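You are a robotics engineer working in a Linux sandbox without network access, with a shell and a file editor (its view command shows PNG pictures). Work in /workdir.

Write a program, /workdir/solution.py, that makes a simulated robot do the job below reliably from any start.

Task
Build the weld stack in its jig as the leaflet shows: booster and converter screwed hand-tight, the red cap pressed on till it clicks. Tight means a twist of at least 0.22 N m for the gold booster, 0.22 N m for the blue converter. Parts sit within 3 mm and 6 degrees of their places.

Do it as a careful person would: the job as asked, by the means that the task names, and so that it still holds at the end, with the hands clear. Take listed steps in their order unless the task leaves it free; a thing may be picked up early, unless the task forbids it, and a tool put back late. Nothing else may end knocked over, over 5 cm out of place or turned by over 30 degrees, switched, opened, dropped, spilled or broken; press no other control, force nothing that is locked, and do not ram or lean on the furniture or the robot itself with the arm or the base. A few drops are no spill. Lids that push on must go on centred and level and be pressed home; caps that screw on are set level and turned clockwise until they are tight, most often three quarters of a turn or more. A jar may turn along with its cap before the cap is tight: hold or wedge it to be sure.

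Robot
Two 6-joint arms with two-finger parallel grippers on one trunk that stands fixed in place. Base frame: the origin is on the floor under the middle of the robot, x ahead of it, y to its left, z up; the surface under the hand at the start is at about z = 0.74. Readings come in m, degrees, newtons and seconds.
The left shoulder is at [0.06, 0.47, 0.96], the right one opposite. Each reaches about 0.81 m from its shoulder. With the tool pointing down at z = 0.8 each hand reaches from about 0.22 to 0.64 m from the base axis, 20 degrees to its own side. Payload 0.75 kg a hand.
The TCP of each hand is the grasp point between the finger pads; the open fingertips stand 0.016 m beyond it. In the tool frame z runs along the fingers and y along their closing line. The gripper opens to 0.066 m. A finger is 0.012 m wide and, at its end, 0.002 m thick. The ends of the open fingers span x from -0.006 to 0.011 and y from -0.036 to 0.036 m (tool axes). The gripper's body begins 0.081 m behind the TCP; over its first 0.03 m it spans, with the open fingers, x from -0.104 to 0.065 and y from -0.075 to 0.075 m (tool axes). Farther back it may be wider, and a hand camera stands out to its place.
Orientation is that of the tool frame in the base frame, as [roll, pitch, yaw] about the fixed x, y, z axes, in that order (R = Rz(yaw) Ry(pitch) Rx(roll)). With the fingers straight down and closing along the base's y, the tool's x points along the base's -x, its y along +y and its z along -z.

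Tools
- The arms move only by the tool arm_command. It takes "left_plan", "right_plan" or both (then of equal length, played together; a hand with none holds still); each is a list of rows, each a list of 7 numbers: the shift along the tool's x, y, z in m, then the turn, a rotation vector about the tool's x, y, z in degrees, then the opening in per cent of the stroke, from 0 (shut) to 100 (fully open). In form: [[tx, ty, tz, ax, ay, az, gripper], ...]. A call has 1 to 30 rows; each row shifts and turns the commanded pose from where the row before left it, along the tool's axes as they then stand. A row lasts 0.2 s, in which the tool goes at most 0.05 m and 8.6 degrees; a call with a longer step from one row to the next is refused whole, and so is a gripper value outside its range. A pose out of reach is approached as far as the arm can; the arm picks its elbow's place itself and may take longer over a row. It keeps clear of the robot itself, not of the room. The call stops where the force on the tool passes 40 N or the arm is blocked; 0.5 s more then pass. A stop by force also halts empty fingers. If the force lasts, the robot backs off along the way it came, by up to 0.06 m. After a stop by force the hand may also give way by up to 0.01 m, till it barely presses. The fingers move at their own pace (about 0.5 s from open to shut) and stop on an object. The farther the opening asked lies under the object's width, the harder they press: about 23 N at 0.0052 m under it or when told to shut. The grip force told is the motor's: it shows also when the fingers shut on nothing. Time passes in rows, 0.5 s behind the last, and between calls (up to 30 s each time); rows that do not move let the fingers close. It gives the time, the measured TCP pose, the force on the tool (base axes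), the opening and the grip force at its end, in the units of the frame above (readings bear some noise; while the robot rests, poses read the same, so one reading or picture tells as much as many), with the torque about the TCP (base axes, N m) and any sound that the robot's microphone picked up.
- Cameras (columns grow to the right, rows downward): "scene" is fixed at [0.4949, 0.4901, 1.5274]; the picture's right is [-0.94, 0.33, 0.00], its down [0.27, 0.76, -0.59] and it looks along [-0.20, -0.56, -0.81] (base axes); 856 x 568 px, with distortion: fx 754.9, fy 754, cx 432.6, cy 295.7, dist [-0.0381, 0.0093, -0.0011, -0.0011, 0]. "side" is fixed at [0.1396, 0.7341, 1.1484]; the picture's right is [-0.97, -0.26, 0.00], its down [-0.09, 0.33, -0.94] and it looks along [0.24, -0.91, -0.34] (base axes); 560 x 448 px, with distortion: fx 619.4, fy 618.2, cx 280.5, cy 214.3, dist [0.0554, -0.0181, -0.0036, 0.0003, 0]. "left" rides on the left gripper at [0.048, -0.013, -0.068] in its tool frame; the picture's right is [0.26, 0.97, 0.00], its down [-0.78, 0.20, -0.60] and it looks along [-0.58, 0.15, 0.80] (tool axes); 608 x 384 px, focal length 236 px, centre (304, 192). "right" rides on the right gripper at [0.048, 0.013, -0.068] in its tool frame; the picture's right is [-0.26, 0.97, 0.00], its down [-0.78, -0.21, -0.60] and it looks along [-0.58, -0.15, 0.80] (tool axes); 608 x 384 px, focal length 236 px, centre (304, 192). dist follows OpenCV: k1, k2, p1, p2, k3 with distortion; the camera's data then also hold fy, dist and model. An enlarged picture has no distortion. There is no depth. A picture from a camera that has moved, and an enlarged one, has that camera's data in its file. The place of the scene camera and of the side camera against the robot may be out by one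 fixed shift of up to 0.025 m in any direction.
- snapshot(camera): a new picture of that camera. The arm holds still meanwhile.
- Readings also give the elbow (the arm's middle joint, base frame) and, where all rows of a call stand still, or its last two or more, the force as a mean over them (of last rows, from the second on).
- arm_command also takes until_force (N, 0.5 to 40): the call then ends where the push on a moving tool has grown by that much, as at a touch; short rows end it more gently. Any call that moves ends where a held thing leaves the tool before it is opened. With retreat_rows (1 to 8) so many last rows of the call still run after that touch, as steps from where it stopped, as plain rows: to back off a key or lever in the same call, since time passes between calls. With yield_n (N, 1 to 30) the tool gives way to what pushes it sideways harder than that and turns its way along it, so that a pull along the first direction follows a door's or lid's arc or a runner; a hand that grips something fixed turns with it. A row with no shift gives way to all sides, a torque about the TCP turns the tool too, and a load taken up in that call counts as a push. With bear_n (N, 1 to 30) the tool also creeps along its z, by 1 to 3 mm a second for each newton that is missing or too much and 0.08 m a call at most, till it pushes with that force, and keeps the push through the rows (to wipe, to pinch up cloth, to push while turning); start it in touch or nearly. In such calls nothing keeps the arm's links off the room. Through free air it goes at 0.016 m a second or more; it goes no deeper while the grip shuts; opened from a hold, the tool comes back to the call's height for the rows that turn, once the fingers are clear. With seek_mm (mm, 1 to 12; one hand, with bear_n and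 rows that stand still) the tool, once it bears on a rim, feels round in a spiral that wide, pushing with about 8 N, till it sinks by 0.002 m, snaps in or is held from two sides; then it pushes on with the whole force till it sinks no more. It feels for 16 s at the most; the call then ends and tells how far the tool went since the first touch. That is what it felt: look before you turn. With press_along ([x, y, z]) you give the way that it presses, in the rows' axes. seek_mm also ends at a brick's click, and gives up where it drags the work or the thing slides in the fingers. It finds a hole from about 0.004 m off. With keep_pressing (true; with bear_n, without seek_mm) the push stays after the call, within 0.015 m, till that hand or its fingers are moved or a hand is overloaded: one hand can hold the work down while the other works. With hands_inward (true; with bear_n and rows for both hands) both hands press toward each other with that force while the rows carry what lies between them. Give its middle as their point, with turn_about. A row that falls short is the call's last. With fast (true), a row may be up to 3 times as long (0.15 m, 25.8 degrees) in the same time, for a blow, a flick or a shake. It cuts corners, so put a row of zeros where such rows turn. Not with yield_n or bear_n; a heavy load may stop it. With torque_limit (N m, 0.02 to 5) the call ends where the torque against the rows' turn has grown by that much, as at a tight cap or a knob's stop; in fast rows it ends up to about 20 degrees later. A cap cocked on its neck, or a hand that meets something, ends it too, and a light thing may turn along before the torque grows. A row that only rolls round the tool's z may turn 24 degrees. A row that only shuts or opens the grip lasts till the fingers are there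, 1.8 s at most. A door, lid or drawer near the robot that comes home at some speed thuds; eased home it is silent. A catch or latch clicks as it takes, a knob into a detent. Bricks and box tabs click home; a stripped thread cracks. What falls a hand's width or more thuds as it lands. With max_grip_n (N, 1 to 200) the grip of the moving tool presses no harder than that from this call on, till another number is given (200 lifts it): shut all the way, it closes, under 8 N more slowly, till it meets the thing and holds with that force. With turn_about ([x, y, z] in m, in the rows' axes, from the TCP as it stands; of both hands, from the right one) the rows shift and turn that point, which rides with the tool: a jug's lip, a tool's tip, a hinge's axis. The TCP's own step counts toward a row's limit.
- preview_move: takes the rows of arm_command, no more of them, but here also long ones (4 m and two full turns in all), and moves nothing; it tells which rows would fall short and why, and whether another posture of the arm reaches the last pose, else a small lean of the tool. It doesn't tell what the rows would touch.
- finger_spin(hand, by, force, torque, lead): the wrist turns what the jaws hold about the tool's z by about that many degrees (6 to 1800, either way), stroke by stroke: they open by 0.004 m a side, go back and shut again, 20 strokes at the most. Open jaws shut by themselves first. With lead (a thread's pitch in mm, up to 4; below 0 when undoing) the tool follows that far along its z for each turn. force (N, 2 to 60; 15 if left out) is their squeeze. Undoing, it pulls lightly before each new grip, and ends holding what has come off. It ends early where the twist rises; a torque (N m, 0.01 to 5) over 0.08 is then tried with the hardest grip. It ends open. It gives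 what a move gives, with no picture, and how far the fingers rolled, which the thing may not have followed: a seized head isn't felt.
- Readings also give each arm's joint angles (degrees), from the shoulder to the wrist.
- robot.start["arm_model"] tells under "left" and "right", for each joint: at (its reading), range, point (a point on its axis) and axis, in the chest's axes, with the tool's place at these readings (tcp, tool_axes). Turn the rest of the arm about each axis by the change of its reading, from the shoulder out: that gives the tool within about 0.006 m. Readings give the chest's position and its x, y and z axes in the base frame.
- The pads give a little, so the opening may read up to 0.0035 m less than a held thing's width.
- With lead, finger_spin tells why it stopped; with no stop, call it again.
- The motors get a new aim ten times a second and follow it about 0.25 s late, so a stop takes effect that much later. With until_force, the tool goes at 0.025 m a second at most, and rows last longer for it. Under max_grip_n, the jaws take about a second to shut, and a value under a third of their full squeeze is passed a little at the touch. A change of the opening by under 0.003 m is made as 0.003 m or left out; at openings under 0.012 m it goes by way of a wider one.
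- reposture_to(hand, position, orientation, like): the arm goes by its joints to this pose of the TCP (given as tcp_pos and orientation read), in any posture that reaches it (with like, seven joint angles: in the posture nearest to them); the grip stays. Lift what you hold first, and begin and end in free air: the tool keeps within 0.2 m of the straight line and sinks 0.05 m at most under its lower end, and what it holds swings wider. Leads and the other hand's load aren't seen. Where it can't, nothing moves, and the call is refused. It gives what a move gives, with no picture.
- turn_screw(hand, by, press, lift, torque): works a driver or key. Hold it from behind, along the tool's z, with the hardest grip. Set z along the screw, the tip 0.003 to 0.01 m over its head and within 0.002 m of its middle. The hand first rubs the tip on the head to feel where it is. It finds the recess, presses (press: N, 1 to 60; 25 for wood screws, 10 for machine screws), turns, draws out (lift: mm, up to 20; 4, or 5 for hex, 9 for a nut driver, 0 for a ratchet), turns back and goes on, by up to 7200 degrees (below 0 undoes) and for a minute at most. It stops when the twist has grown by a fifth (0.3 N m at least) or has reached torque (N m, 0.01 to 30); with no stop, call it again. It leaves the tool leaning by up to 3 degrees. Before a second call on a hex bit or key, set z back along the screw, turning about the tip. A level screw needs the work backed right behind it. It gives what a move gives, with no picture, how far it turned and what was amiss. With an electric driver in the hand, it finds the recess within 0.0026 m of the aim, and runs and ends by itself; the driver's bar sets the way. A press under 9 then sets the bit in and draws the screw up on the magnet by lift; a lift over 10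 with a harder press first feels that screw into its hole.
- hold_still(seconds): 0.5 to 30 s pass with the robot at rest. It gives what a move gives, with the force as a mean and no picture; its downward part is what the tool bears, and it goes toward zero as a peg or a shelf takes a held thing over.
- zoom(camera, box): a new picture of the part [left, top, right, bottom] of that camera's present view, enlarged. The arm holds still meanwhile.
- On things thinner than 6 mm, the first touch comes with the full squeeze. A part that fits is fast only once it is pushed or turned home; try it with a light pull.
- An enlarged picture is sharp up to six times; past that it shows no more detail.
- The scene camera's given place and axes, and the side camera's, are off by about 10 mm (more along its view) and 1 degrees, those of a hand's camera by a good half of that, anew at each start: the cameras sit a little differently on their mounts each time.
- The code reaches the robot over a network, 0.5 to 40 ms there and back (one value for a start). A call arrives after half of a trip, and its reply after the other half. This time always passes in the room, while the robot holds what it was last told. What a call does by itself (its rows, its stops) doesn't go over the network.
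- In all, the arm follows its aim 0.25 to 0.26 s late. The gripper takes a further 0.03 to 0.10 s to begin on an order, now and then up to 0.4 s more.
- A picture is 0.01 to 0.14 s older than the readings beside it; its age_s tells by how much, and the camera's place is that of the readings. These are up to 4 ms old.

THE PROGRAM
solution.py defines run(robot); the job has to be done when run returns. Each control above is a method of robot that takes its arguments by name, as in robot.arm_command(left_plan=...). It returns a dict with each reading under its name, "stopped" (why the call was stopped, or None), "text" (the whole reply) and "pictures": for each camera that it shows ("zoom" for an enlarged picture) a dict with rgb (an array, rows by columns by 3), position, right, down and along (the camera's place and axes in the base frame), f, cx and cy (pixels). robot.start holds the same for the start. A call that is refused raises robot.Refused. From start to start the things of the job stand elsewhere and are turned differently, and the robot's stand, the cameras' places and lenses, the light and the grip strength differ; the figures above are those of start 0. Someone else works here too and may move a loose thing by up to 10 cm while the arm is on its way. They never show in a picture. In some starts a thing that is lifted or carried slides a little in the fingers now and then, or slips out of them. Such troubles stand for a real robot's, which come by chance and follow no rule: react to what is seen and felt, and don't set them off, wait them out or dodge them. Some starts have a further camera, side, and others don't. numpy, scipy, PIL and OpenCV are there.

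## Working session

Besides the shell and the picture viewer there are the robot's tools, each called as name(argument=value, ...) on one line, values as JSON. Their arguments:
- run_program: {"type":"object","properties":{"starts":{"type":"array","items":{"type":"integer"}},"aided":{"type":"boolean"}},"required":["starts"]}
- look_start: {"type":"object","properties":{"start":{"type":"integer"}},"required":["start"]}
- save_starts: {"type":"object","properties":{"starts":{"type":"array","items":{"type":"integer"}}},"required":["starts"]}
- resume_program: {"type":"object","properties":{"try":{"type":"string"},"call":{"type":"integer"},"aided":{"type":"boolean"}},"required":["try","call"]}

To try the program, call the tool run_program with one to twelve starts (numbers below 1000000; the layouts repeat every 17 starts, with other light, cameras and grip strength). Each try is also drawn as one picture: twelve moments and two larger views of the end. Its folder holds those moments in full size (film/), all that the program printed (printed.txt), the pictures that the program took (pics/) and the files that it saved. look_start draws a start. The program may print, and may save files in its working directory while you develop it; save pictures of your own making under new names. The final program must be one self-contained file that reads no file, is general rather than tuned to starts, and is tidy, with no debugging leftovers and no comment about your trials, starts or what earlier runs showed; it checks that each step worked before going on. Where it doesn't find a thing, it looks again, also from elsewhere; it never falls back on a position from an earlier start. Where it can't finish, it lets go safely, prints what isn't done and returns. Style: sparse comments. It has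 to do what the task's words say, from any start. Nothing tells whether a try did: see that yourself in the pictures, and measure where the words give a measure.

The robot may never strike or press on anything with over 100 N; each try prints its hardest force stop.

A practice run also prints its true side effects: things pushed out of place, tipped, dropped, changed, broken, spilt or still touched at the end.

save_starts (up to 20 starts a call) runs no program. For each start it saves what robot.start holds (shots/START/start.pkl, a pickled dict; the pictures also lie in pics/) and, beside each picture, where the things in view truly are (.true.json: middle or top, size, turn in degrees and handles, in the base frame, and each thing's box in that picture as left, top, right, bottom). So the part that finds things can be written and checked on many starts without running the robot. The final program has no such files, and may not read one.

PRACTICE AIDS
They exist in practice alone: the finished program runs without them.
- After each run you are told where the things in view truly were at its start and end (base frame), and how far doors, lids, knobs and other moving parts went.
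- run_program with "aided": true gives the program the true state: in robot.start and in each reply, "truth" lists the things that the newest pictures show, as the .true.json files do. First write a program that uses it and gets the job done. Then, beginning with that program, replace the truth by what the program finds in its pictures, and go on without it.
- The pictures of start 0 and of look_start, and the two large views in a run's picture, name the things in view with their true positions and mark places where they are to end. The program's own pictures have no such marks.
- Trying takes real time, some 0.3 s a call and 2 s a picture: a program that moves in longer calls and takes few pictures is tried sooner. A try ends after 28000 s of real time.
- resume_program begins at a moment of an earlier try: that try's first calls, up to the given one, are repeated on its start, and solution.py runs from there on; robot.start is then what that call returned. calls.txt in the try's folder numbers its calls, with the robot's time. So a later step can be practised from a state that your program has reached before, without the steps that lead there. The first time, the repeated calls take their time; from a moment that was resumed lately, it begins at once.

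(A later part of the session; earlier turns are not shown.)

```bash
cd /workdir && cat src/c_*.py
```

```text
# ---------------------------------------------------------------- one arm

UPPER_ARM, FOREARM, WRIST_TO_TCP = np.hypot(0.3, 0.05955), 0.3, 0.1997
ELBOW_BEND = np.arctan2(0.05955, 0.3)
LOWEST = np.array([-170, -95, 26, -165, -100, -168]) * DEG
HIGHEST = np.array([170, 66, 160, 165, 120, 168]) * DEG
STROKE = 66 * MM
FINGER = Hull((16, -1.7, 8.7, 0, 1.7), (-15, -12.5, 14.5, 2.9, 15.2), (-32, -17, 19, 4.5, 22),
              (-52, -22, 24, 6, 26), (-76, -13, 15, 6, 28))
RAIL = Hull((-75, -25, 28, -75, 75), (-101, -25, 28, -75, 75))
HOUSING = Hull((-90, -108, -55, -24, 24), (-140, -108, -25, -24, 24))
CAMERA = Hull((-60, 40, 67, -13, 13), (-92, 28, 67, -13, 13))
WRIST = Hull((-101, -26, 26, -30, 30), (-225, -26, 26, -30, 30))


def fingertips(opening):
    """The finger edges that the hand's own camera sees."""
    edges = np.array([[(8.7, 0.05, 16.1), (-1.65, -0.05, 15.8)], [(-1.65, -0.05, 15.8), (-12.5, 2.9, -15)],
                      [(8.1, 1.6, 16.3), (14.5, 15.2, -15)]]) + (0, opening / MM / 2, 0)
    return Thing("fingertips", [Wire(edges * (1, side, 1)) for side in (1, -1)])


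class Arm:
    """Joint angles q are as read. The calibration holds joint offsets, camera seat and base shift.

    The trim is what the calibration is still out by at the present place of work.
    """

    def __init__(self, robot, name):
        self.robot, self.name = robot, name
        self.side = 1 if name == "right" else -1
        self.shoulder = np.array([0.06, -0.47 * self.side, 0.96])
        self.calibration, self.trim = np.zeros(15), np.zeros(3)
        self.aim, self.grip, self.weight, self.droop, self.heard = None, 100, 0, np.zeros(6), ""
        self.read(robot.start)
        picture = robot.start["pictures"][name]
        self.mount = inv(self.reading) @ camera_pose(picture)
        self.lens = picture["f"], np.array([picture["cx"], picture["cy"]]), np.array(picture["rgb"].shape[1::-1])

    def chain(self, q):
        """The tool's pose, the joints' axes and a point on each."""
        q = q * (self.side, 1, 1, self.side, 1, self.side)
        waist = rot_z(q[0])
        elbow = self.shoulder + (waist @ rot_y(q[1] + ELBOW_BEND))[:, 2] * UPPER_ARM
        forearm = waist @ rot_y(q[1] + q[2]) @ rot_z(q[3])
        wrist = elbow + forearm[:, 2] * FOREARM
        hand = forearm @ rot_y(q[4]) @ rot_z(q[5])
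        axes = np.array([UP * self.side, waist[:, 1], waist[:, 1], forearm[:, 2] * self.side, forearm[:, 1],
                         hand[:, 2] * self.side])
        points = np.array([self.shoulder, self.shoulder, elbow, wrist, wrist, wrist])
        return pose(hand, wrist + hand[:, 2] * WRIST_TO_TCP), axes, points

    def jacobian(self, q):
        T, axes, points = self.chain(q)
        return np.vstack([np.cross(axes, T[:3, 3] - points).T, axes.T])

    def tool(self, q=None):
        q = self.q if q is None else q
        return moved(self.chain(q + self.calibration[:6])[0], self.calibration[12:] + self.trim)

    def seat(self):
        return self.mount @ expm(self.calibration[6:12])

    def camera(self, q=None):
        return self.tool(q) @ self.seat()

    def pieces(self, opening=None):
        half = (self.opening if opening is None else opening) / 2
        fingers = [(FINGER, pose(np.diag([1, side, 1]), (0, side * half, 0))) for side in (1, -1)]
        camera = CAMERA, pose(p=(0, 13 * MM * self.side, 0))
        return fingers + [camera] + [(hull, np.eye(4)) for hull in (RAIL, HOUSING, WRIST)]

    def joints(self, T, near=None):
        """The readings at which the tool truly stands at T, or None."""
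        wrist = T[:3, 3] - T[:3, 2] * WRIST_TO_TCP - self.calibration[12:] - self.trim - self.shoulder
        cos = (wrist @ wrist - UPPER_ARM ** 2 - FOREARM ** 2) / (2 * UPPER_ARM * FOREARM)
        if abs(cos) > 1:
            return None
        bend, waist = np.arccos(cos), heading(wrist)
        lift = angle(UP, wrist) - np.arctan2(FOREARM * np.sin(bend), UPPER_ARM + FOREARM * cos)
        M = (rot_z(waist) @ rot_y(lift + bend)).T @ T[:3, :3]
        options = [np.array([waist * self.side, lift - ELBOW_BEND, bend + ELBOW_BEND,
                             self.side * np.arctan2(k * M[1, 2], k * M[0, 2]), k * angle(UP, M[:, 2]),
                             self.side * np.arctan2(k * M[2, 1], -k * M[2, 0])]) - self.calibration[:6]
                   for k in (1, -1)]
        if near is None:
            options = [q for q in options if (q > LOWEST).all() and (q < HIGHEST).all()]
            return min(options, key=lambda q: abs(q[3]) + 0.3 * abs(q[5]), default=None)
        q = min(options, key=lambda q: norm(q - near))
        return q if (q > LOWEST - 4 * DEG).all() and (q < HIGHEST + 4 * DEG).all() and norm(q - near) < 2 else None

    def read(self, reply):
        def get(key):
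            return np.array(reply[f"{self.name}_{key}"], float)

        self.reading = pose(Rotation.from_euler("xyz", get("orientation"), degrees=True).as_matrix(), get("tcp_pos"))
        self.opening, self.torque = float(get("opening")), get("wrist_torque")
        self.heard += str(reply.get("heard", ""))
        self.force = get("mean force" if f"{self.name}_mean force" in reply else "force")
        q = get("joint angles")[[0, 1, 3, 4, 5, 6]] * DEG
        T = self.chain(q)[0]
        error = np.concatenate([self.reading[:3, 3] - T[:3, 3], logm(self.reading @ inv(T))[3:]])
        weight = np.repeat([10.0, 1.0], 3)
        J = self.jacobian(q) * weight[:, None]
        self.q = q + np.linalg.solve(J.T @ J + np.eye(6), J.T @ (error * weight))
        return reply

    def slack(self, q):
        """The command's lead over a resting joint: its middle from gravity, its half width from friction."""
        T, axes, points = self.chain(q)
        elbow, wrist, tcp = (np.cross(p - points, axes)[:, 2] for p in (points[2], points[3], T[:3, 3]))
        sag = -(elbow * (0, 1.35, 0, 0, 0, 0) + wrist * (0, 2.2, 1.45, 0, 0, 0) + tcp * (0, 0, 0, 2.5, 1.25, 0)
                + tcp * (0, 0.23, 0.15, 0.55, 0.2, 0) * self.weight)
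        band = np.array([0.12, 0.43 + 0.46 * abs(sag[1]), 0.34, 0.16, 0.26, 0.16])
        return sag * DEG + self.droop, band * DEG

    def lead(self, q, start=None, state=None):
        """The command that takes each joint through its dead band to q, and where in the band it ends."""
        sag, band = self.slack(q)
        if start is None:
            start, state = self.q, self.state()
        way = np.clip((q - start) / (0.1 * DEG), -1, 1)
        state = np.where(state * np.sign(way) > 1, state, state + abs(way) * (np.sign(way) - state))
        return q + sag + band * state, state

    def state(self):
        if self.aim is None:
            return np.zeros(6)
        sag, band = self.slack(self.q)
        return np.clip((self.aim_joints() - self.q - sag) / band, -1.3, 1.3)

    def aim_joints(self):
        q = self.q
        for _ in range(4):
            T = self.chain(q)[0]
            error = np.concatenate([self.aim[:3, 3] - T[:3, 3], logm(self.aim @ inv(T))[3:]])
            J = self.jacobian(q)
            q = q + np.linalg.solve(J.T @ J + 1e-5 * np.eye(6), J.T @ error)
        return q

    def command(self, q, halvings=3):
        """Sets the command anew, moving by the joints; a way that is refused is taken in halves."""
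        T = self.chain(q)[0]
        try:
            reply = self.robot.reposture_to(
                hand=self.name, position=T[:3, 3].tolist(), like=np.insert(q / DEG, 2, 0).tolist(),
                orientation=Rotation.from_matrix(T[:3, :3]).as_euler("xyz", degrees=True).tolist())
        except self.robot.Refused as refusal:
            if not halvings:
                raise Trouble(f"the {self.name} arm can't move there: {refusal}")
            self.command((self.q + q) / 2, halvings - 1)
            return self.command(q, halvings - 1)
        self.aim = None
        if self.read(reply)["stopped"]:
            raise Trouble(f"the {self.name} arm was stopped: {reply['stopped']}")
        self.aim = T

    def jump(self, q):
        far = abs(q - self.q) > 3 * DEG
        self.command(self.lead(q)[0])
        self.droop -= np.clip(np.where(far, self.q - q, 0), -DEG, DEG) * (0, 0.5, 0.2, 0, 0.1, 0)

    def play(self, aims, **options):
        """Runs the command through these poses, a row each. Returns the last reply."""
        if self.aim is None:
            self.command(self.lead(self.q)[0])
        rows = []
        for aim in aims:
            step = logm(inv(self.aim) @ aim)
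            for left in range(1 + int(max(norm(step[:3]) / 0.04, norm(step[3:]) / (8 * DEG))), 0, -1):
                step = logm(inv(self.aim) @ aim) / left
                row = np.concatenate([step[:3].round(4), (step[3:] / DEG).round(2)])
                self.aim = self.aim @ expm(np.concatenate([row[:3], row[3:] * DEG]))
                rows.append([*row.tolist(), float(self.grip)])
        for k in range(0, len(rows), 30):
            reply = self.read(self.robot.arm_command(**{f"{self.name}_plan": rows[k:k + 30]}, **options))
            if reply["stopped"]:
                note("stopped", reply["stopped"])  # dev
                self.aim = None
                break
        return reply

    def follow(self, poses, **options):
        """Takes the tool through these true poses, making up for sag and friction."""
        aims, q, state = [], self.q, self.state()
        for T in poses:
            start, q = q, self.joints(T, q)
            if q is None:
                raise Trouble(f"out of the {self.name} arm's reach")
            command, state = self.lead(q, start, state)
            aims.append(self.chain(command)[0])
        return self.play(aims, **options)

    def shift(self, by, step=8 * MM):
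        start, count = self.tool(), 1 + int(norm(by) / step)
        self.follow([moved(start, by * (k + 1) / count) for k in range(count)])

    def nudge(self, by, rows=1, **options):
        """Shifts the command without turning it, which the joints follow most evenly."""
        if self.aim is None:
            raise Trouble(f"the {self.name} arm was stopped")
        return self.play([moved(self.aim, by)] * rows, **options)

    def easy_way(self):
        """The way down on which waist, shoulder and elbow all keep turning one way."""
        _, axes, points = self.chain(self.q)
        waist, shoulder, elbow = unit(np.cross(axes[:3], points[3] - points[:3]))
        return unit(1.3 * shoulder + elbow + 0.25 * waist)

    def reach(self, T):
        for _ in range(3):
            self.follow([T])
            miss = logm(inv(T) @ self.tool())
            if norm(miss[:3]) < 2 * MM and norm(miss[3:]) < 0.5 * DEG:
                break

    def glide(self, goal, point, way, finest=0.5 * MM):
        """Takes this point of the tool along way to the goal. Returns by how much it is off at the end.

        It is steered only as far as shoulder and elbow needn't turn back, and goes slowly at the end,
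        so that the joints creep and don't jerk.
        """
        start = self.tool()
        self.follow([moved(start, way * k * MM) for k in (1, 2, 3, 3)])
        free = self.force
        for _ in range(40):
            off = goal - apply(self.tool(), point)
            along = off @ way
            note("  glide %.1f" % (along / MM), ((off - way * along) / MM).round(1), self.force)  # dev
            if along < 0.6 * finest or (free - self.force) @ way > 7:
                break
            step = np.clip(along / 5, finest, 4 * MM)
            aside = 0.7 * (off - way * along)
            sideways = rot_z(heading(self.tool()[:3, 3] - self.shoulder))[:, 1]
            sideways = sideways * (sideways @ aside)
            rates = np.linalg.inv(self.jacobian(self.q))[1:3, :3]
            against = min((-(rates @ (aside - sideways)) / (rates @ way * step)).max(), 4)
            self.nudge(way * step + sideways + (aside - sideways) / max(against, 1), 5 if along < 8 * MM else 3)
        return off

    def sink(self, depth, limit):
        """Goes straight down by depth, or till the push from below has grown by limit."""
        start, free = self.tool()[2, 3], self.force[2]
        for _ in range(int(depth / MM) + 15):
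            gone = start - self.tool()[2, 3]
            note("  sink %.1f" % (gone / MM), (self.tool()[:3, 3] / MM).round(1), self.force)  # dev
            if gone > depth or self.force[2] - free > limit:
                break
            self.nudge(-UP * (0.7 if gone < 3 * MM else 1.5) * MM, 4)

    def bear_down(self, limit):
        """Presses ever harder, keeping the tool over its place, till a snap is heard or the limit is reached."""
        start, self.heard = self.tool(), ""
        for _ in range(45):
            snapped = "snap" in self.heard or "click" in self.heard
            drift = (self.tool() - start)[:3, 3] * (1, 1, 0)
            note("  bear", ((self.tool() - start)[:3, 3] / MM).round(1), self.force, self.heard)  # dev
            if self.force[2] > limit or norm(drift) > 6 * MM:
                break
            if self.nudge(-UP * 2.5 * MM - drift, 4)["stopped"] or snapped:
                break
        self.relax()
        return snapped

    def relax(self):
        """Puts the command in the middle of the dead bands, where the arm doesn't creep."""
        self.play([self.chain(self.q + self.slack(self.q)[0])[0]])

    def set_opening(self, width):
        self.grip = np.clip(width / STROKE * 100, 0, 100)
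        for again in range(4):
            if self.aim is None:
                self.command(self.lead(self.q)[0])
            before = self.opening
            self.nudge(0, 2)
            if abs(self.opening - width) < 1.5 * MM or (again and abs(self.opening - before) < 0.3 * MM):
                break


def camera_pose(picture):
    axes = np.array([picture["right"], picture["down"], picture["along"]]).T
    return pose(Rotation.from_matrix(axes).as_matrix(), picture["position"])
```

```bash
cd /workdir && cat src/d_*.py
```

```text
# ---------------------------------------------------------------- the work place

PLATFORM_FRONT, PLATFORM_TOP = 0.195, 0.838
LEAFLET_LEAN = 30 * DEG
CELL = 3 * MM
GRID = np.stack(np.meshgrid(np.arange(0.15, 0.8, CELL), np.arange(-0.62, 0.62, CELL), indexing="ij"), -1)
FIXED = spread(0.01, 0.01)
OUTLOOKS = (0, 0), (-0.03, 0.1), (0.14, 0.08), (0.05, -0.06)
ON_TABLE = (25, 25, 0.2), (0.2, 0.2, 25)
ASKEW = (25, 25, 8), (10, 10, 25)


def disc_mean(image, outer, inner=0):
    n = int(outer / CELL) + 1
    radius = np.hypot(*np.ogrid[-n:n + 1, -n:n + 1]) * CELL
    kernel = ((radius <= outer) & (radius >= inner)).astype(np.float32)
    return cv2.filter2D(image.astype(np.float32), -1, kernel / kernel.sum())


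class Cell:
    """Both arms, the cameras and what is known of the things."""

    def __init__(self, robot):
        self.robot = robot
        self.arms = [Arm(robot, "right"), Arm(robot, "left")]
        (self.jig, self.horn, self.booster, self.converter, self.ring, self.cap, self.washers, self.holder,
         self.leaflet) = make_things()
        self.things = [self.jig, self.holder, self.horn, self.booster, self.converter, self.ring, self.cap,
                       *self.washers]
        self.built = []
        self.floor = TABLE + 0.09
        self.scene = camera_pose(robot.start["pictures"]["scene"])
        self.sightings, self.overview, self.top = [], [], None

    def other(self, arm):
        return self.arms[arm is self.arms[0]]

    def nearest(self, point):
        return sorted(self.arms, key=lambda arm: norm((point - arm.shoulder)[:2]))

    def known(self, *without):
        return [thing for thing in self.things if thing.pose is not None and thing not in without]

    def held(self, arm):
        return [thing for thing in self.things if thing.hand == arm.name]

    # ------------------------------------------------------------ keeping clear

    def body(self, arm, q, opening=None):
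        """Points on the hand and the forearm, and the room that each needs."""
        points = np.vstack([apply(T, hull.points) for hull, T in arm.pieces(opening)])
        room = np.clip((10 * MM - points[:, 2]) * 0.08, 0, 8 * MM)
        _, _, (*_, elbow, wrist, _, _) = arm.chain(q)
        return (np.vstack([apply(arm.tool(q), points), np.linspace(elbow, wrist, 6)]),
                np.append(room, np.full(6, 45 * MM)))

    def clearance(self, arm, q, opening=None, ignore=(), load=(), alone=False):
        """The gap between this arm, with the load's points (tool frame), and everything else."""
        points, room = self.body(arm, q, opening)
        if len(load):
            points, room = np.vstack([points, apply(arm.tool(q), load)]), np.append(room, np.zeros(len(load)))
        gaps = [points[:, 2] - self.floor,
                np.maximum(points[:, 0] - PLATFORM_FRONT, points[:, 2] - PLATFORM_TOP) - 5 * MM]
        if self.leaflet.pose is not None:
            gaps.append(self.leaflet.distance(points) - 5 * MM)
        gap = (np.min(gaps, 0) - room).min()
        for thing in self.known(*ignore):
            if not thing.hand:
                near = norm(points - thing.middle(), axis=1) - thing.size - room < gap
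                if near.any():
                    gap = min(gap, (thing.distance(points[near]) - room[near]).min())
        if not alone:
            others, their_room = self.body(self.other(arm), self.other(arm).q)
            apart = norm(points[::3, None] - others[::3], axis=2) - room[::3, None] - their_room[::3]
            gap = min(gap, apart.min() - 20 * MM)
        return gap

    def load(self, arm):
        return np.vstack([apply(thing.pose, thing.skin()) for thing in self.held(arm)] + [np.zeros((0, 3))])

    def travel(self, arm, goal):
        """Moves by the joints, over whatever is in the way, and gently if the hand holds something."""
        if goal is None:
            raise Trouble(f"out of the {arm.name} arm's reach")
        load = self.load(arm)

        def gap(q):
            return self.clearance(arm, q, load=load)

        def length(a, b):
            return abs((b - a) * (0.7, 0.7, 0.5, 0.2, 0.25, 0.1)).sum()

        def points(route, spacing):
            for a, b in zip(route, route[1:]):
                yield from np.linspace(a, b, 2 + int(length(a, b) / spacing))[1:]

        def spare(q):
            return gap(q) - min(22 * MM, *(end + 0.1 * length(q, at) for at, end in ends))

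        ends = [(q, gap(q) - 3 * MM) for q in (arm.q, goal)]
        raised = np.array([0, -DEG, 0, 0, 0, 0])
        lifts = sorted(itertools.product((0, 7, 16, 30), repeat=2), key=sum)
        stations = [[], [arm.joints(self.parking(arm))]]
        for least, via, (first, last) in itertools.product((0, -12 * MM), stations, lifts):
            up, over = [arm.q + raised * first] * bool(first), [goal + raised * last] * bool(last)
            route = [arm.q, *up, *via, *over, goal]
            if all(q[1] > LOWEST[1] for q in route) and all(spare(q) > least for q in points(route, 0.025)):
                for q in points(route, 0.05 if len(load) else np.inf):
                    arm.jump(q)
                return
        raise Trouble(f"no free way for the {arm.name} arm")

    # ------------------------------------------------------------ looking

    def shoot(self, arm, target=None, half=None):
        """A picture of that hand's camera, enlarged to half this size around the target if one is given."""
        reply = self.robot.hold_still(seconds=0.5)
        for each in self.arms:
            each.read(reply)
        if target is None:
            picture = self.robot.snapshot(camera=arm.name)["pictures"][arm.name]
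        else:
            f, centre, size = arm.lens
            local = apply(inv(arm.camera()), target)
            span = size / size[1] * np.clip(f * half / max(local[2], 0.03), size[1] / 12, size[1] / 2)
            middle = np.clip(local[:2] / max(local[2], 0.03) * f + centre, span, size - span)
            box = np.concatenate([middle - span, middle + span]).round().astype(int)
            picture = self.robot.zoom(camera=arm.name, box=box.tolist())["pictures"]["zoom"]
        return View(picture, arm.camera(), spread(0.7, 0.15), self.arms, arm)

    def vantage(self, arm, target, distance, swing, tilt, roll=0):
        """Joints for a look at the target, as near as can be to this distance and these angles (degrees)."""
        sight = arm.seat() @ pose(p=unit(np.array([0, -0.5, 1])))
        changes = itertools.product((0, 8, -8, 16, -16, 26), (0, 12, -12, 25, -25), (0, 0.04, 0.08, 0.13))
        for lean, turn, back in sorted(changes, key=lambda c: abs(c[0]) + 0.6 * abs(c[1]) + 200 * c[2]):
            azimuth = heading(target - arm.shoulder) + (swing + turn) * DEG * arm.side
            R = leaning(azimuth, (tilt + lean) * DEG) @ rot_z(roll * DEG * arm.side)
            eye = arm.seat()[:3, 3]
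            q = arm.joints(pose(R, target - R @ (eye + (sight[:3, 3] - eye) * (distance + back))))
            if q is not None and self.clearance(arm, q) > 20 * MM:
                return q
        raise Trouble(f"the {arm.name} hand can't get a view")

    def look(self, arm, target, half, *where):
        self.travel(arm, self.vantage(arm, target, *where))
        return self.shoot(arm, target, half)

    @staticmethod
    def parking(arm, aside=0.0, ahead=0.0):
        """High up on its own side, looking over the table."""
        R = leaning(arm.side * 58 * DEG, 27 * DEG) @ rot_z(arm.side * 40 * DEG)
        return pose(R, (0.13 + ahead, -arm.side * (0.2 + aside), 1.25))

    def park(self, arm, *where):
        arm.trim = np.zeros(3)
        if norm(arm.tool()[:3, 3] - self.parking(arm, *where)[:3, 3]) > 0.03:
            self.travel(arm, arm.joints(self.parking(arm, *where)))

    # ------------------------------------------------------------ calibration

    def calibrate(self):
        for arm in self.arms:
            arm.set_opening(STROKE)
            self.park(arm)
        for arm in self.arms:
            self.sight_fingers(arm)
        self.find_jig()
        for arm in self.arms:
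            self.park(self.other(arm))
            seen = 0
            for where in ((0.28, 15, 30), (0.24, -45, 25), (0.22, 0, 15, 60), (0.22, 50, 22), (0.25, 10, 55),
                          (0.22, -10, 15, -60), (0.3, 25, 40, -30), (0.26, -25, 45, 30)):
                view = self.look(arm, self.jig.middle(), 0.085 if seen > 1 else 0.11, *where)
                seen += self.sight_jig(arm, self.fit_jig(view, self.jig.pose, seen < 3))
            self.park(arm)
            seen += self.sight_jig(arm, self.fit_jig(self.shoot(arm, self.jig.middle(), 0.085), self.jig.pose, False))
            if seen < 6:
                raise Trouble(f"the {arm.name} camera doesn't see the jig well enough")

    @staticmethod
    def fit_fingers(view, tips):
        """Tries the camera all round its given place, till the fingers' edges lie on the outline of what is darkest."""
        light = view.image.max(2)
        dark = (light < 1.7 * np.percentile(light, 10)).astype(np.uint8)
        dark = cv2.morphologyEx(dark, cv2.MORPH_OPEN, np.ones((5, 5)))
        off = sum(cv2.distanceTransform(side, cv2.DIST_L2, 3) for side in (dark, 1 - dark))
        T = inv(view.camera) @ tips.pose
        points = apply(T, Trace(view, tips, T, [], 0).points)
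        shifts = np.array(list(itertools.product(np.arange(-21, 22, 1.5), repeat=3))) * MM
        uv = view.pixel(points - shifts[:, None])
        score = (view.lookup(1 / (1 + (off / 6) ** 2), uv) * view.shows(uv)).sum(1)
        fits = []
        for _ in range(8):
            best, start = shifts[score.argmax()], copy.copy(view)
            start.camera, start.doubt = view.camera @ pose(p=best), spread(7, 0.7)
            fits.append(Fit([start], {tips: FIXED}).solve(12))
            score[norm(shifts - best, axis=1) < 4 * MM] = 0
        return max(fits, key=Fit.quality)

    def sight_fingers(self, arm):
        for where in OUTLOOKS:
            self.park(arm, *where)
            view = self.shoot(arm, apply(arm.tool(), UP * 8 * MM), 42 * MM)
            fit = self.fit_fingers(view, fingertips(arm.opening).at(arm.tool()))
            show("fingers", fit)  # dev
            if fit.quality() > 0.74:
                return self.add_sighting(arm, fit, None)
        raise Trouble(f"the {arm.name} camera doesn't show its fingers")

    def fit_jig(self, view, T, rough):
        view.doubt = spread(12, 3)
        offsets = itertools.product((0, -4, 4, -8, 8), (0, -14, 14, -28, 28)) if rough else [(0, 0)]
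        guesses = [(self.jig.at(T @ pose(rot_z(yaw * DEG), UP * z * MM)), FIXED) for yaw, z in offsets]
        return locate(view, guesses, 100)

    def sight_jig(self, arm, fit):
        show("jig", fit)  # dev
        if fit.quality() < 0.55:
            return False
        self.add_sighting(arm, fit, arm.q)
        return True

    def add_sighting(self, arm, fit, q):
        """Notes where the camera was against the jig (or the fingers, without q) and calibrates anew."""
        view, thing = fit.views[0], fit.things[0]
        noise = fit.covariance(view) * 3 + (spread(0.05, 0.05) if q is None else spread(0.25, 0.08))
        self.sightings.append((arm, q, inv(fit.seen(view, thing)), np.linalg.cholesky(np.linalg.inv(noise)).T))
        jig = self.jig.pose if self.jig.pose is not None else np.eye(4)
        sd = np.concatenate([np.array([1, 0.5, 0.5, 3, 2, 3]) * DEG, np.full(3, 6 * MM), np.full(3, 0.6 * DEG),
                             np.full(3, 5 * MM)])

        def errors(x):
            self.arms[0].calibration, self.arms[1].calibration = x[:15] * sd, x[15:30] * sd
            frame = pose(rot_z(x[32] * DEG) @ jig[:3, :3], jig[:3, 3] + (x[30] * MM, x[31] * MM, 0))
            if self.jig.pose is not None:
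                self.jig.pose = frame
            misses = [weight @ logm(inv(seen) @ (arm.seat() if q is None else inv(frame) @ arm.camera(q)))
                      for arm, q, seen, weight in self.sightings]
            return np.concatenate([x[:30], x[30:] / 100] + [m / (1 + m @ m / 30) ** 0.25 for m in misses])

        start = np.concatenate([arm.calibration / sd for arm in self.arms] + [np.zeros(3)])
        errors(least_squares(errors, start, method="lm", max_nfev=250).x)

    def find_jig(self):
        self.jig.pose, self.sightings = None, [sighting for sighting in self.sightings if sighting[1] is None]
        for where, arm in itertools.product(OUTLOOKS, self.arms):
            self.park(self.other(arm))
            self.park(arm, *where)
            for point in self.peaks(self.heat(self.jig, [self.shoot(arm)]))[:2]:
                view = self.look(arm, point + UP * 0.01, 0.15, 0.36, 0, 28)
                point = [*self.peaks(self.heat(self.jig, [view])), point][0]
                view.doubt = spread(3, 0.3)
                fit = locate(view, self.guesses(self.jig, point, pose(), ON_TABLE), 80, tries=4)
                T = fit.pose(fit.things[0])
                T = pose(rot_z(heading(T[:3, 0])), (*T[:2, 3], TABLE))
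                fit = self.fit_jig(view, T, True)
                show("find jig", fit)  # dev
                if fit.quality() > 0.62:
                    self.jig.pose = T
                    view.camera = T @ inv(fit.seen(view, fit.things[0]))
                    self.sight_jig(arm, Fit([view], {self.jig: FIXED}).solve())
                    return
        raise Trouble("the jig isn't to be seen")

    # ------------------------------------------------------------ finding things

    def survey(self, *where):
        """New pictures of the whole table."""
        for arm in self.arms:
            self.park(arm, *where)
        self.overview = [self.shoot(arm) for arm in self.arms]
        picture = self.robot.snapshot(camera="scene")["pictures"]["scene"]
        view = View(picture, self.scene, spread(18, 1), self.arms)
        fit = locate(view, [(self.jig, FIXED)], 60, self.known(self.jig))
        show("scene", fit)  # dev
        if fit.quality() > 0.5:
            view.camera = fit.camera(view)
            self.overview.append(view)
        if self.top is None:
            self.top = self.table_top(self.overview)

    def uncovered(self, view, things):
        """The pixels that neither these things nor the hands cover."""
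        clouds = [apply(T, hull.points) for hull, T in view.hands]
        clouds += [apply(inv(view.camera) @ view.place(thing), thing.skin()) for thing in things]
        free = np.zeros(view.size[::-1], np.uint8)
        free[2:-2, 2:-2] = 1
        for cloud in clouds:
            uv = view.pixel(cloud[cloud[:, 2] > 4 * MM])
            if len(uv) > 2:
                outline = cv2.convexHull(np.clip(uv, -5000, 5000).astype(np.int32))
                cv2.fillConvexPoly(free, outline, 0)
                cv2.polylines(free, [outline], True, 0, 3)
        return free > 0

    @staticmethod
    def table_top(views):
        """The places within the outline of the mat."""
        points = np.dstack([GRID, np.full(GRID.shape[:2], TABLE)])
        mat = [view.lookup(view.mask("mat"), uv) & view.shows(uv) for view in views for uv in [view.project(points)]]
        mat = cv2.morphologyEx(np.any(mat, 0).astype(np.uint8), cv2.MORPH_OPEN, np.ones((9, 9)))
        outlines = cv2.findContours(mat, cv2.RETR_EXTERNAL, cv2.CHAIN_APPROX_SIMPLE)[0]
        if not outlines:
            return mat
        return cv2.fillConvexPoly(mat * 0, cv2.convexHull(max(outlines, key=cv2.contourArea)), 1)

    def heat(self, thing, views, others=()):
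        """For each place on the table, how much the colours there look like that thing (the horn: standing, lying)."""
        beneath = (self.jig, self.holder) if thing.size < 20 * MM else self.washers
        cover = [t for t in (self.jig, self.leaflet, *others) if t.pose is not None and t not in (thing, *beneath)]
        radius = 0.8 * thing.radius + 2 * MM if thing is not self.horn else 20 * MM
        rim = 1.25 * thing.size + 6 * MM
        levels = TABLE + np.array((64 * MM, 30 * MM) if thing is self.horn else [min(thing.height / 2, 22 * MM)])
        (total, weight), top = np.zeros((2, len(levels), *GRID.shape[:2])), self.table_top(views)
        for view, (k, z) in itertools.product(views, enumerate(levels)):
            eye = view.camera[:3, 3]
            uv = view.project(np.dstack([GRID, np.full(GRID.shape[:2], z)]))
            behind = (eye[:2] + (GRID - eye[:2]) * (eye[2] - TABLE) / (eye[2] - z) - GRID[0, 0]) / CELL
            free = view.lookup(self.uncovered(view, cover), uv)
            free &= cv2.remap(top, behind[..., ::-1].astype(np.float32), None, cv2.INTER_NEAREST) > 0
            colour = view.lookup(view.mask(thing.colour), uv) & free
            around = disc_mean(colour, rim + 12 * MM, rim) / (disc_mean(free, rim + 12 * MM, rim) + 0.05)
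            total[k] += np.maximum(disc_mean(colour, radius) - 0.7 * around, 0)
            weight[k] += disc_mean(free, radius)
        return total / (weight + 0.5)

    @staticmethod
    def peaks(heats):
        points = []
        for _, heat in itertools.product(range(4), list(heats.astype(np.float32))):
            if heat.max() > 0.08:
                i, j = np.unravel_index(heat.argmax(), heat.shape)
                points.append(np.append(GRID[i, j], TABLE))
                cv2.circle(heat, (int(j), int(i)), int(0.04 / CELL), 0, -1)
        return points

    @staticmethod
    def guesses(thing, point, rest, freedom):
        """The ways that the thing may be turned in this rest, with its middle over the point."""
        yaws = range(0, thing.turn or 1 if abs(rest[2, 2]) > 0.99 else 360, 12)
        poses = [pose(rot_z(yaw * DEG)) @ rest for yaw in yaws]
        return [(thing.at(moved(T, (*(point - thing.middle(T))[:2], TABLE))), spread(*freedom, T[:3, :3])) for T in poses]

    def coloured(self, view, thing):
        """The share of the thing's middle part in the picture that has its colour."""
        middle = thing.middle(view.place(thing))
        points = middle + 0.8 * (apply(view.place(thing), thing.skin()) - middle)
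        uv = view.project(points)
        free = view.lookup(self.uncovered(view, []), uv)
        return view.lookup(view.mask(thing.colour), uv)[free].sum() / (free.sum() + 1)

    def identify(self, thing, point, views):
        """The best fit of the thing near that point, resting on the table or propped up on something."""
        def fitted(view, rest, freedom):
            fit = locate(view, self.guesses(thing, point, rest, freedom), 30 * MM * view.scale(point), others, tries=4)
            T = fit.pose(fit.things[0])
            fit = Fit(views, {thing.at(T): spread(*freedom, T[:3, :3])}, others).solve(12)
            note("  fitted", "%.0f" % (np.arccos(rest[2, 2]) / DEG), freedom is ASKEW, "%.0f %.2f" % (fit.merit(), fit.quality()), thing.middle(fit.pose(fit.things[0])), "%.0f" % (angle(UP, fit.pose(fit.things[0])[:3, 2]) / DEG))  # dev
            return fit.merit() * (0.88 if freedom is ASKEW else 1), fit

        others = self.known(thing)
        leaning = [lying(tilt, thing.radius / MM * np.sin(tilt * DEG)) for tilt in (22, 45) if thing.height < 15 * MM]
        rests = [*itertools.product(thing.rests, (ON_TABLE, ASKEW)), *itertools.product(leaning, [ASKEW])]
        return max((fitted(view, *rest) for view in views for rest in rests), key=lambda option: option[0])[1]

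    def inspect(self, thing, point):
        """Looks closely, from two sides, for the thing near that point; notes its pose if it is there."""
        target = point + UP * min(thing.height / 2, 0.03)
        for arm in self.nearest(point):
            try:
                views = [self.look(arm, target, thing.size + 0.035, 0.22, swing, 25) for swing in (-30, 30)]
            except Trouble:
                continue
            keep(self, thing, point, views)  # dev
            fit = self.identify(thing, point, views)
            found = thing.at(fit.pose(fit.things[0]))
            colour = max(self.coloured(view, found) for view in views)
            show(f"inspect {thing.name} colour {colour:.2f} at {found.middle().round(3)} tilt {angle(UP, found.pose[:3, 2]) / DEG:.0f}", fit)  # dev
            apart = all(norm(other.middle() - found.middle()) > 6 * MM for other in self.known(thing) if other.colour == thing.colour)
            if fit.quality() > 0.45 and colour > 0.25 and apart:
                thing.pose = found.pose
                return True
            self.park(arm)
        return False

    def find(self, thing):
        thing.pose = thing.hand = None
        for where in (None, *OUTLOOKS):
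            if where:
                self.survey(*where)
            points = self.peaks(self.heat(thing, self.overview, self.known()))
            if any(self.inspect(thing, point) for point in points):
                return
        raise Trouble(f"the {thing.name} isn't to be seen")

    def find_leaflet(self):
        """Fits the leaflet's foot: paper just behind it, and mat before and beside it."""
        across = np.linspace(-0.2, 0.2, 11)
        slope = np.tan(LEAFLET_LEAN)
        paper = np.array([(z * slope, y, z) for z in (0.008, 0.02) for y in across]
                         + [(z * slope, y, z) for z in (0.05, 0.1, 0.15) for y in (-0.203, 0.203)])
        bare = np.array([(x, y, 0) for x in (-0.006, -0.02) for y in across]
                        + [(z * slope, y, z) for z in (0.02, 0.05, 0.1, 0.15) for y in (-0.22, 0.22)])
        free = [self.uncovered(view, []) for view in self.overview]
        best = np.array([0.65, 0, 0])
        for span in ((0.16, 0.3, 0.15), (0.02, 0.04, 0.06), (0.006, 0.012, 0.02)):
            ranges = [np.linspace(-half, half, count) for half, count in zip(span, (25, 21, 7))]
            tries = best + np.array(list(itertools.product(*ranges)))
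            turns = Rotation.from_euler("z", tries[:, 2]).as_matrix()
            score = 0
            for points, sign in ((paper, 1), (bare, -1)):
                world = np.einsum("nij,kj->nki", turns, points) + (tries * (1, 1, 0) + UP * TABLE)[:, None]
                for view, usable in zip(self.overview, free):
                    vote = (view.mask("paper") * 1.0 - view.mask("mat")) * usable
                    score += sign * view.lookup(vote, view.project(world)).sum(1)
            best = tries[score.argmax()]
        note("leaflet", best, score.max())  # dev
        self.leaflet.pose = pose(rot_z(best[2]) @ rot_y(LEAFLET_LEAN), (*best[:2], TABLE)) @ pose(p=(0.1, 0, 0))

    def lose(self, thing):
        if thing not in self.built:
            thing.pose = thing.hand = None

    def find_washers(self, washers):
        """They are looked for on the holder's pegs, then on the table."""
        def carries(peg):
            washer = washers[0].at(peg)
            fit = locate(view, [(washer, spread(1, 0.3))], 3 * MM * view.scale(washer.middle()))
            show(f"peg colour {self.coloured(view, washer):.2f}", fit)  # dev
            return fit.quality() > 0.45 and self.coloured(view, washer) > 0.3

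        for washer in washers:
            self.lose(washer)
        self.find(self.holder)
        view = self.look(self.nearest(self.holder.middle())[0], self.holder.middle(), 0.08, 0.24, 0, 22)
        pegs = list(filter(carries, [self.holder.pose @ pose(p=(x * MM, 0, 15 * MM)) for x in (29, -29)]))
        for washer in washers[::-1]:
            washer.pegged = bool(pegs)
            if pegs:
                washer.pose = pegs.pop()
            else:
                self.find(washer)

    def refresh(self):
        """Looks over the table, and closely at each loose thing that doesn't show where it was."""
        def unmoved(thing):
            if thing.pose is None:
                return False
            heat = self.heat(thing, self.overview, self.known()).max(0)
            there = heat[norm(GRID - thing.middle()[:2], axis=2) < 8 * MM].max(initial=0)
            note("  unmoved?", thing.name, "%.2f of %.2f" % (there, heat.max()))  # dev
            return there > max(0.8 * heat.max(), 0.15)

        self.survey()
        if self.leaflet.pose is None:
            self.find_leaflet()
        washers = [washer for washer in self.washers if washer not in self.built]
        if washers and (not unmoved(self.holder) or any(washer.pose is None for washer in washers)):
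            self.floor = TABLE + 0.09
            self.find_washers(washers)
        for thing in (self.ring, self.horn, self.cap, self.booster, self.converter):
            if thing not in self.built and not unmoved(thing):
                self.floor = TABLE + 0.09
                self.find(thing)
        self.floor = TABLE
```

```bash
cd /workdir && cat src/e_*.py
```

```text
# ---------------------------------------------------------------- picking up and setting down

PAD_X = 3.5 * MM
TIP = np.array([8.7, 0, 16]) * MM
GRIPS = {  # height of the grip on the thing, its width there, the pad's point that meets it (mm), weight (N)
    "horn": (52, 42, 13, 3.6), "booster": (48, 34, 11, 2.5), "converter": (45, 42, 11, 3.2), "ring": (9, 54, 13, 0.6),
    "cap": (10, 18, 13, 0), "first washer": (1, 30, 12, 0), "second washer": (1, 30, 12, 0)}
FOOT_GRIPS = {"booster": (15, 30), "cap": (5, 18)}
WORKING_PITCHES = (18, 25, 32, 39, 46)
TURNING_PITCHES = (0, 58, 68, 80, 92, 104, 116, 128, 137, -50, -65, -80, -92, -104, -116, -125, -132, -138)
REGRASP_COST = 2.5


class Grasp:
    """The fingers come along the thing's axis from above, pitched towards the spin's direction."""

    def __init__(self, thing, pitch, spin=0):
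        height, width, depth = np.array(GRIPS[thing.name][:3]) * MM
        if thing.height > 0.05:
            depth -= 2 * MM * np.sin(pitch * DEG) ** 2
        if thing.name == "booster":  # clear of its flange
            height += 13 * MM * max(0.2 - np.cos(pitch * DEG), 0)
        if abs(pitch) > 110 and thing.name in FOOT_GRIPS:
            height, width = np.array(FOOT_GRIPS[thing.name]) * MM
        self.pitch, self.spin = pitch, spin
        self.width = 56 * MM if spin else width
        self.opening = min(self.width + (18 if pitch in WORKING_PITCHES else 14) * MM, STROKE)
        self.point, self.cost = np.array([PAD_X, 0, depth]), 0.3 * bool(spin)
        self.inserts = pitch in WORKING_PITCHES
        if thing.name == "cap" and 50 < pitch < 70:  # lying, it is too low for any other grasp that would do
            self.inserts, self.cost = True, 1
        self.by_touch = thing.height < 3 * MM and not thing.pegged
        if self.by_touch:  # the tips come down on what a fallen washer lies on
            self.point, height, self.opening, self.cost = TIP, 2.5 * MM, width + 11 * MM, abs(pitch) / 15
        R = leaning(spin * DEG, pitch * DEG)
        self.tool = pose(R, UP * height - R @ self.point)


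def grasps(thing, pitches):
    return [Grasp(thing, pitch, spin) for pitch in pitches for spin in ((0, 90) if thing.turn else (0,))]


def cheapest(options):
    return min(options, key=lambda option: option[0], default=(np.inf,))


class Handling(Cell):

    def strain(self, arm, T):
        """The joints for the tool at T and a cost for working there, infinite where it can't be done."""
        q = arm.joints(T)
        if q is None or abs(q[4]) < 14 * DEG:
            return None, np.inf
        limits = np.minimum(q - LOWEST, HIGHEST - q) / DEG
        return q, (3 * (np.maximum(1 - limits / 28, 0) ** 2).sum() + 3 * max(1 - abs(q[4]) / (38 * DEG), 0) ** 2
                   + 0.3 * q[3] ** 2 + 0.05 * q[5] ** 2)

    def effort(self, arm, T, opening, ignore):
        q, cost = self.strain(arm, T)
        gap = self.clearance(arm, q, opening, ignore, alone=True) if cost < np.inf else -1
        return cost + 3 * max(1 - gap / (12 * MM), 0) ** 2 if gap > 0 else np.inf

    def access(self, arm, thing, T, grasp, lift=0.04):
        """The cost of having the thing in this grasp at T, and the best of the poses alike to T."""
        ignore = [thing] + [self.holder] * thing.pegged
        if lift > 0.04:
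            ignore += self.built if thing in self.washers else self.built[-1:]
        tools = [(S @ grasp.tool, S) for S in thing.alike(T)]
        tools = [(self.strain(arm, tool)[1] + 6 * tool[2, 1] ** 2, tool, S)
                 for tool, S in tools if tool[2, 2] < -0.3 and abs(tool[2, 1]) < 0.55]
        best = np.inf, None
        for least, tool, S in sorted(tools, key=lambda option: option[0]):
            cost = least
            for share, shift in ((1, 0), (0.2, -tool[:3, 2] * 0.025), (0.2, -tool[:3, 2] * 0.055), (0.2, UP * lift)):
                if cost < best[0] - 0.2:
                    cost += share * self.effort(arm, moved(tool, shift), grasp.opening, ignore) - least * (share == 1)
                else:
                    break
            else:
                best = cheapest([best, (cost + 6 * tool[2, 1] ** 2, S)])
        return best

    def resting_places(self, thing):
        """Poses on the mat, well away from its edge and from other things, each with a cost."""
        points = np.dstack([GRID, np.full(GRID.shape[:2], TABLE + 0.01)])[::4, ::4]
        inland = cv2.distanceTransform(np.pad(self.top, 1), cv2.DIST_L2, 3)[1:-1:4, 1:-1:4] * CELL
        points = points[(inland > 0.065) & (points[..., 0] < 0.62)]
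        room = np.min([other.distance(points) for other in [*self.known(thing), self.leaflet]], 0)
        places = []
        for count in range(14):
            spot, space = points[room.argmax()], room.max()
            if space < thing.size + 0.015:
                break
            room[norm(points - spot, axis=1) < 0.06] = 0
            for rest in () if thing.pegged else thing.rests:
                if rest[2, 2] > 0.99:
                    yaws = range(0, thing.turn or 1, 30)
                else:
                    yaws = range(0, 360, 45) if count < 6 and not thing.upright() else ()
                for T in (pose(rot_z(yaw * DEG)) @ rest for yaw in yaws):
                    places.append((20 * max(0.09 - space, 0), moved(T, (*(spot - thing.middle(T))[:2], TABLE))))
        return places

    def takings(self, thing):
        """For each arm and grasp, the cost of taking the thing from where it is, and its pose for that."""
        return {(arm, grasp): self.access(arm, thing, thing.pose, grasp)
                for arm in self.arms for grasp in grasps(thing, WORKING_PITCHES + TURNING_PITCHES)}

    def plan(self, thing, seat, lift):
        """The first move on the cheapest way to the seat, which may lead over rests on the mat.

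        Returns the arm, the grasp, the thing's pose before and after, and whether that is the seat.
        """
        @functools.cache
        def at_rest(k, arm, grasp):
            return self.access(arm, thing, places[k][1], grasp)

        places, taking = dict(enumerate(self.resting_places(thing))), self.takings(thing)
        onward = {(arm, grasp): (*self.access(arm, thing, seat, grasp, lift), True) if grasp.inserts else (np.inf,)
                  for arm, grasp in taking}
        for rests in range(4):
            cost, hold = cheapest((taking[hold][0] + way[0] + hold[1].cost, hold) for hold, way in onward.items())
            if cost < 3.5 + 3 * rests or rests == 3:
                break
            ways = [(hold, way[0]) for hold, way in onward.items() if way[0] < cost]
            ahead = [(min((at_rest(k, *hold)[0] + rest for hold, rest in ways), default=np.inf)
                      + extra + REGRASP_COST, k) for k, (extra, _) in places.items()]
            for after, k in sorted(ahead)[:24]:
                for hold in onward:
                    if after < min(onward[hold][0], cost):
                        setting, T = at_rest(k, *hold)
                        onward[hold] = cheapest([onward[hold], (after + setting, T, False)])
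                if after < cost:
                    del places[k]
        if cost == np.inf:
            return None
        note("plan", thing.name, "cost %.1f take %.1f" % (cost, taking[hold][0]), hold[0].name, hold[1].pitch, hold[1].spin, onward[hold][2], onward[hold][1][:3, 3], onward[hold][1][:3, 2])  # dev
        return *hold, taking[hold][1], *onward[hold][1:]

    def plan_aside(self, thing):
        """A move to a free place on the mat, standing if that can be done."""
        taking = sorted(self.takings(thing).items(), key=lambda item: item[1][0])[:6]
        places = self.resting_places(thing)
        cost, *move = cheapest(
            (first + second + extra + REGRASP_COST * (T[2, 2] < 0.99), arm, grasp, start, goal, False)
            for (arm, grasp), (first, start) in taking if first < np.inf
            for extra, T in places if norm(thing.middle(T) - thing.middle()) > 0.08
            for second, goal in [self.access(arm, thing, T, grasp)])
        note("aside", thing.name, "%.1f" % cost, move and (move[0].name, move[1].pitch, move[3][:3, 3]))  # dev
        return move if cost < np.inf else None

    def shift(self, thing, arm, grasp, start, goal, _):
        """Moves the thing from one rest on the mat to another."""
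        self.pick(arm, thing, grasp, start)
        self.hover(arm, thing, goal)
        self.descend(arm, thing, goal)
        arm.sink(8 * MM, arm.weight + 2)
        self.release(arm, thing, grasp.opening)

    def approach(self, arm, thing, grasp):
        """Puts the open fingers round the thing, after a last look at it."""
        def back(distance):
            return thing.pose @ grasp.tool @ pose(p=-UP * distance)

        self.park(self.other(arm))
        arm.set_opening(STROKE)
        self.travel(arm, arm.joints(back(0.055)))
        view = self.shoot(arm, thing.middle(), thing.size + 0.02)
        view.doubt = spread(1.2, 0.1)
        yaw = 0.1 if thing.upright() and not thing.turn else 8
        doubt = spread((6, 6, 0.3), (0.3, 0.3, yaw), thing.pose[:3, :3])
        fit = locate(view, [(thing, doubt)], 12 * MM * view.scale(thing.middle()), self.known(thing))
        show(f"before {thing.name}", fit)  # dev
        found = thing.at(view.camera @ fit.seen(view, thing))
        note("  moved by", (found.middle() - thing.middle()) / MM, "colour", self.coloured(view, found))  # dev
        if fit.quality() < 0.45 or self.coloured(view, found) < 0.25:
            self.lose(thing)
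            raise Trouble(f"the {thing.name} isn't where it was")
        thing.pose = found.pose
        arm.grip = grasp.opening / STROKE * 100
        arm.reach(back(0.035))
        way = back(0)[:3, 2]
        short = arm.glide(apply(back(0), grasp.point), grasp.point, way, 0.8 * MM) @ way
        note("short %.1f" % (short / MM), "miss", (logm(inv(back(0)) @ arm.tool()) / np.repeat([MM, DEG], 3)).round(1))  # dev
        if short > 3 * MM:
            raise Trouble(f"the fingers met something on their way to the {thing.name}")

    def pick(self, arm, thing, grasp, start):
        thing.pose = start
        self.approach(arm, thing, grasp)
        if grasp.by_touch:
            arm.sink(7 * MM, 3)
        else:
            arm.relax()
        arm.set_opening(0)
        self.check_hold(arm, thing, grasp.width)
        thing.pose, thing.hand, thing.taken_at = inv(arm.tool()) @ thing.pose, arm.name, arm.tool()
        arm.weight = GRIPS[thing.name][3]
        arm.shift(UP * 0.04, 4 * MM)
        self.check_hold(arm, thing, grasp.width)

    def check_hold(self, arm, thing, width):
        note("  opening %.1f for %.1f" % (arm.opening / MM, width / MM))  # dev
        if not -4.5 * MM < arm.opening - width < 2 * MM:
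            raise Trouble(f"the {thing.name} isn't between the fingers")

    def hover(self, arm, thing, goal):
        """Carries the thing over the goal and looks how it lies in the fingers."""
        width = arm.opening
        self.travel(arm, arm.joints(moved(goal, UP * 0.04) @ inv(thing.pose)))
        arm.reach(moved(goal, -arm.easy_way() * 0.028) @ inv(thing.pose))
        self.check_hold(arm, thing, width)
        view = self.watch(arm, thing)
        view.doubt = spread(0.2, 0.1)
        doubt = spread((4, 1, 4), (2, 8, 2), thing.pose[:3, :3])
        fit = locate(view, [(thing, doubt)], 6 * MM * view.scale(thing.middle(view.place(thing))))
        show(f"held {thing.name}", fit)  # dev
        if fit.quality() < 0.4:
            raise Trouble(f"the {thing.name} has shifted in the fingers")
        note("in hand moved", (logm(fit.pose(thing) @ inv(thing.pose)) / np.repeat([MM, DEG], 3)).round(1))  # dev
        thing.pose = fit.pose(thing)

    def watch(self, arm, thing):
        """That arm's picture of a held thing and of what is just beneath it."""
        holder = arm if thing.hand == arm.name else self.other(arm)
        return self.shoot(arm, apply(holder.tool() @ thing.pose, UP * (thing.height / 2 - 15 * MM)), thing.size + 0.025)

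    def gauge(self, arm, thing, views):
        """Fits the thing along with the stack so far, and trims the arm, whose picture is the last one, by that."""
        stack = [part for part in self.built or [self.jig] if part is not thing]
        doubts = dict.fromkeys(stack, spread(0.01, (0.01, 0.01, 1)))
        doubts[thing] = spread(1.5, (1.5, 1.5, 1.5 if thing.turn else 0.1))
        fit, view = Fit(views, doubts, self.known(*doubts)).solve(14), views[-1]
        show(f"gauge {thing.name}", fit)  # dev
        if min(fit.quality(thing, view), *(fit.quality(view=each) for each in views)) < 0.47:
            return False
        seen, true = view.camera @ fit.seen(view, thing), fit.camera(view) @ fit.seen(view, thing)
        arm.trim = arm.trim + (true - seen)[:3, 3]
        thing.pose = inv(view.tools[thing.hand]) @ seen if thing.hand else true
        note("trim", (arm.trim / MM).round(1), "cams", [(logm(fit.moves[v])[:3] / MM).round(1) for v in views])  # dev
        return self.coloured(view, thing) > 0.25

    def descend(self, arm, thing, goal):
        """Brings the thing's foot to just over the goal."""
        way = arm.easy_way()
        arm.reach(moved(goal, -way * 0.02) @ inv(thing.pose))
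        arm.glide(goal[:3, 3] + UP * 0.8 * MM, thing.pose[:3, 3], way)

    def insert(self, arm, thing, goal, gate):
        """Sets the thing on the stack, gate being the height at which it begins to enter."""
        def offset():
            return (arm.tool() @ thing.pose - goal)[:3, 3]

        def sight():
            views = [self.watch(each, thing) for each in (self.other(arm), arm)]
            return self.gauge(arm, thing, views) or self.gauge(arm, thing, views[1:])

        def entered():
            return offset()[2] < gate - 4 * MM and norm(offset()[:2]) < 4 * MM

        mouth = moved(goal, UP * gate)
        outwards = rot_z(heading(goal[:3, 3] - arm.shoulder))[:, 0]
        allowance, blocked = outwards * 0.6 * MM, 0
        for attempt in range(12):
            aim = -outwards * 0.6 * MM + rot_z(2.4 * blocked) @ outwards * 0.25 * MM * max(blocked - 1, 0)
            self.hover(arm, thing, mouth)
            if not attempt:
                sight()
            self.descend(arm, thing, moved(mouth, aim + allowance))
            sight()
            *miss, height = offset() - aim
            allowance = allowance - 0.5 * np.clip([*miss, 0], -1.2 * MM, 1.2 * MM)
            note("miss %.1f" % (norm(miss) / MM), (offset() @ rot_z(heading(outwards)) / MM).round(1))  # dev
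            if height < gate - 2 * MM or norm(miss) < (0.9 + 0.1 * attempt) * MM:
                arm.sink(height, 3)
                note("at", (offset() @ rot_z(heading(outwards)) / MM).round(1), arm.force)  # dev
                if not entered() and arm.weight > 2 and blocked > 2:
                    arm.nudge(0, bear_n=9, seek_mm=3, press_along=(-arm.tool()[2, :3]).tolist())
                    arm.aim = None
                    arm.relax()
                if entered() and sight() and entered():
                    return
                blocked += 1
            arm.shift(UP * 0.02)
        raise Trouble(f"the {thing.name} doesn't go on")

    def release(self, arm, thing, opening):
        arm.weight = 0
        arm.relax()
        if thing and thing.hand:
            thing.pose, thing.hand = arm.tool() @ thing.pose, None
        arm.set_opening(opening)
        arm.shift(-arm.tool()[:3, 2] * 0.055, 5 * MM)

    def let_go(self):
        """Puts back what is still held, and takes both hands away, open."""
        for arm in self.arms:
            arm.read(self.robot.hold_still(seconds=2))
            for thing in self.held(arm):
                if arm.opening > 4 * MM:
                    if norm((arm.tool() - thing.taken_at)[:2, 3]) > 5 * MM:
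                        self.travel(arm, arm.joints(moved(thing.taken_at, UP * 0.04)))
                    arm.reach(moved(thing.taken_at, UP * 0.025))
                    arm.sink(0.03, arm.weight + 3)
                self.lose(thing)
            if self.clearance(arm, arm.q) < 20 * MM or arm.grip == 0:
                self.release(arm, None, min(arm.opening + 14 * MM * (arm.grip == 0), STROKE))
            arm.set_opening(STROKE)
```

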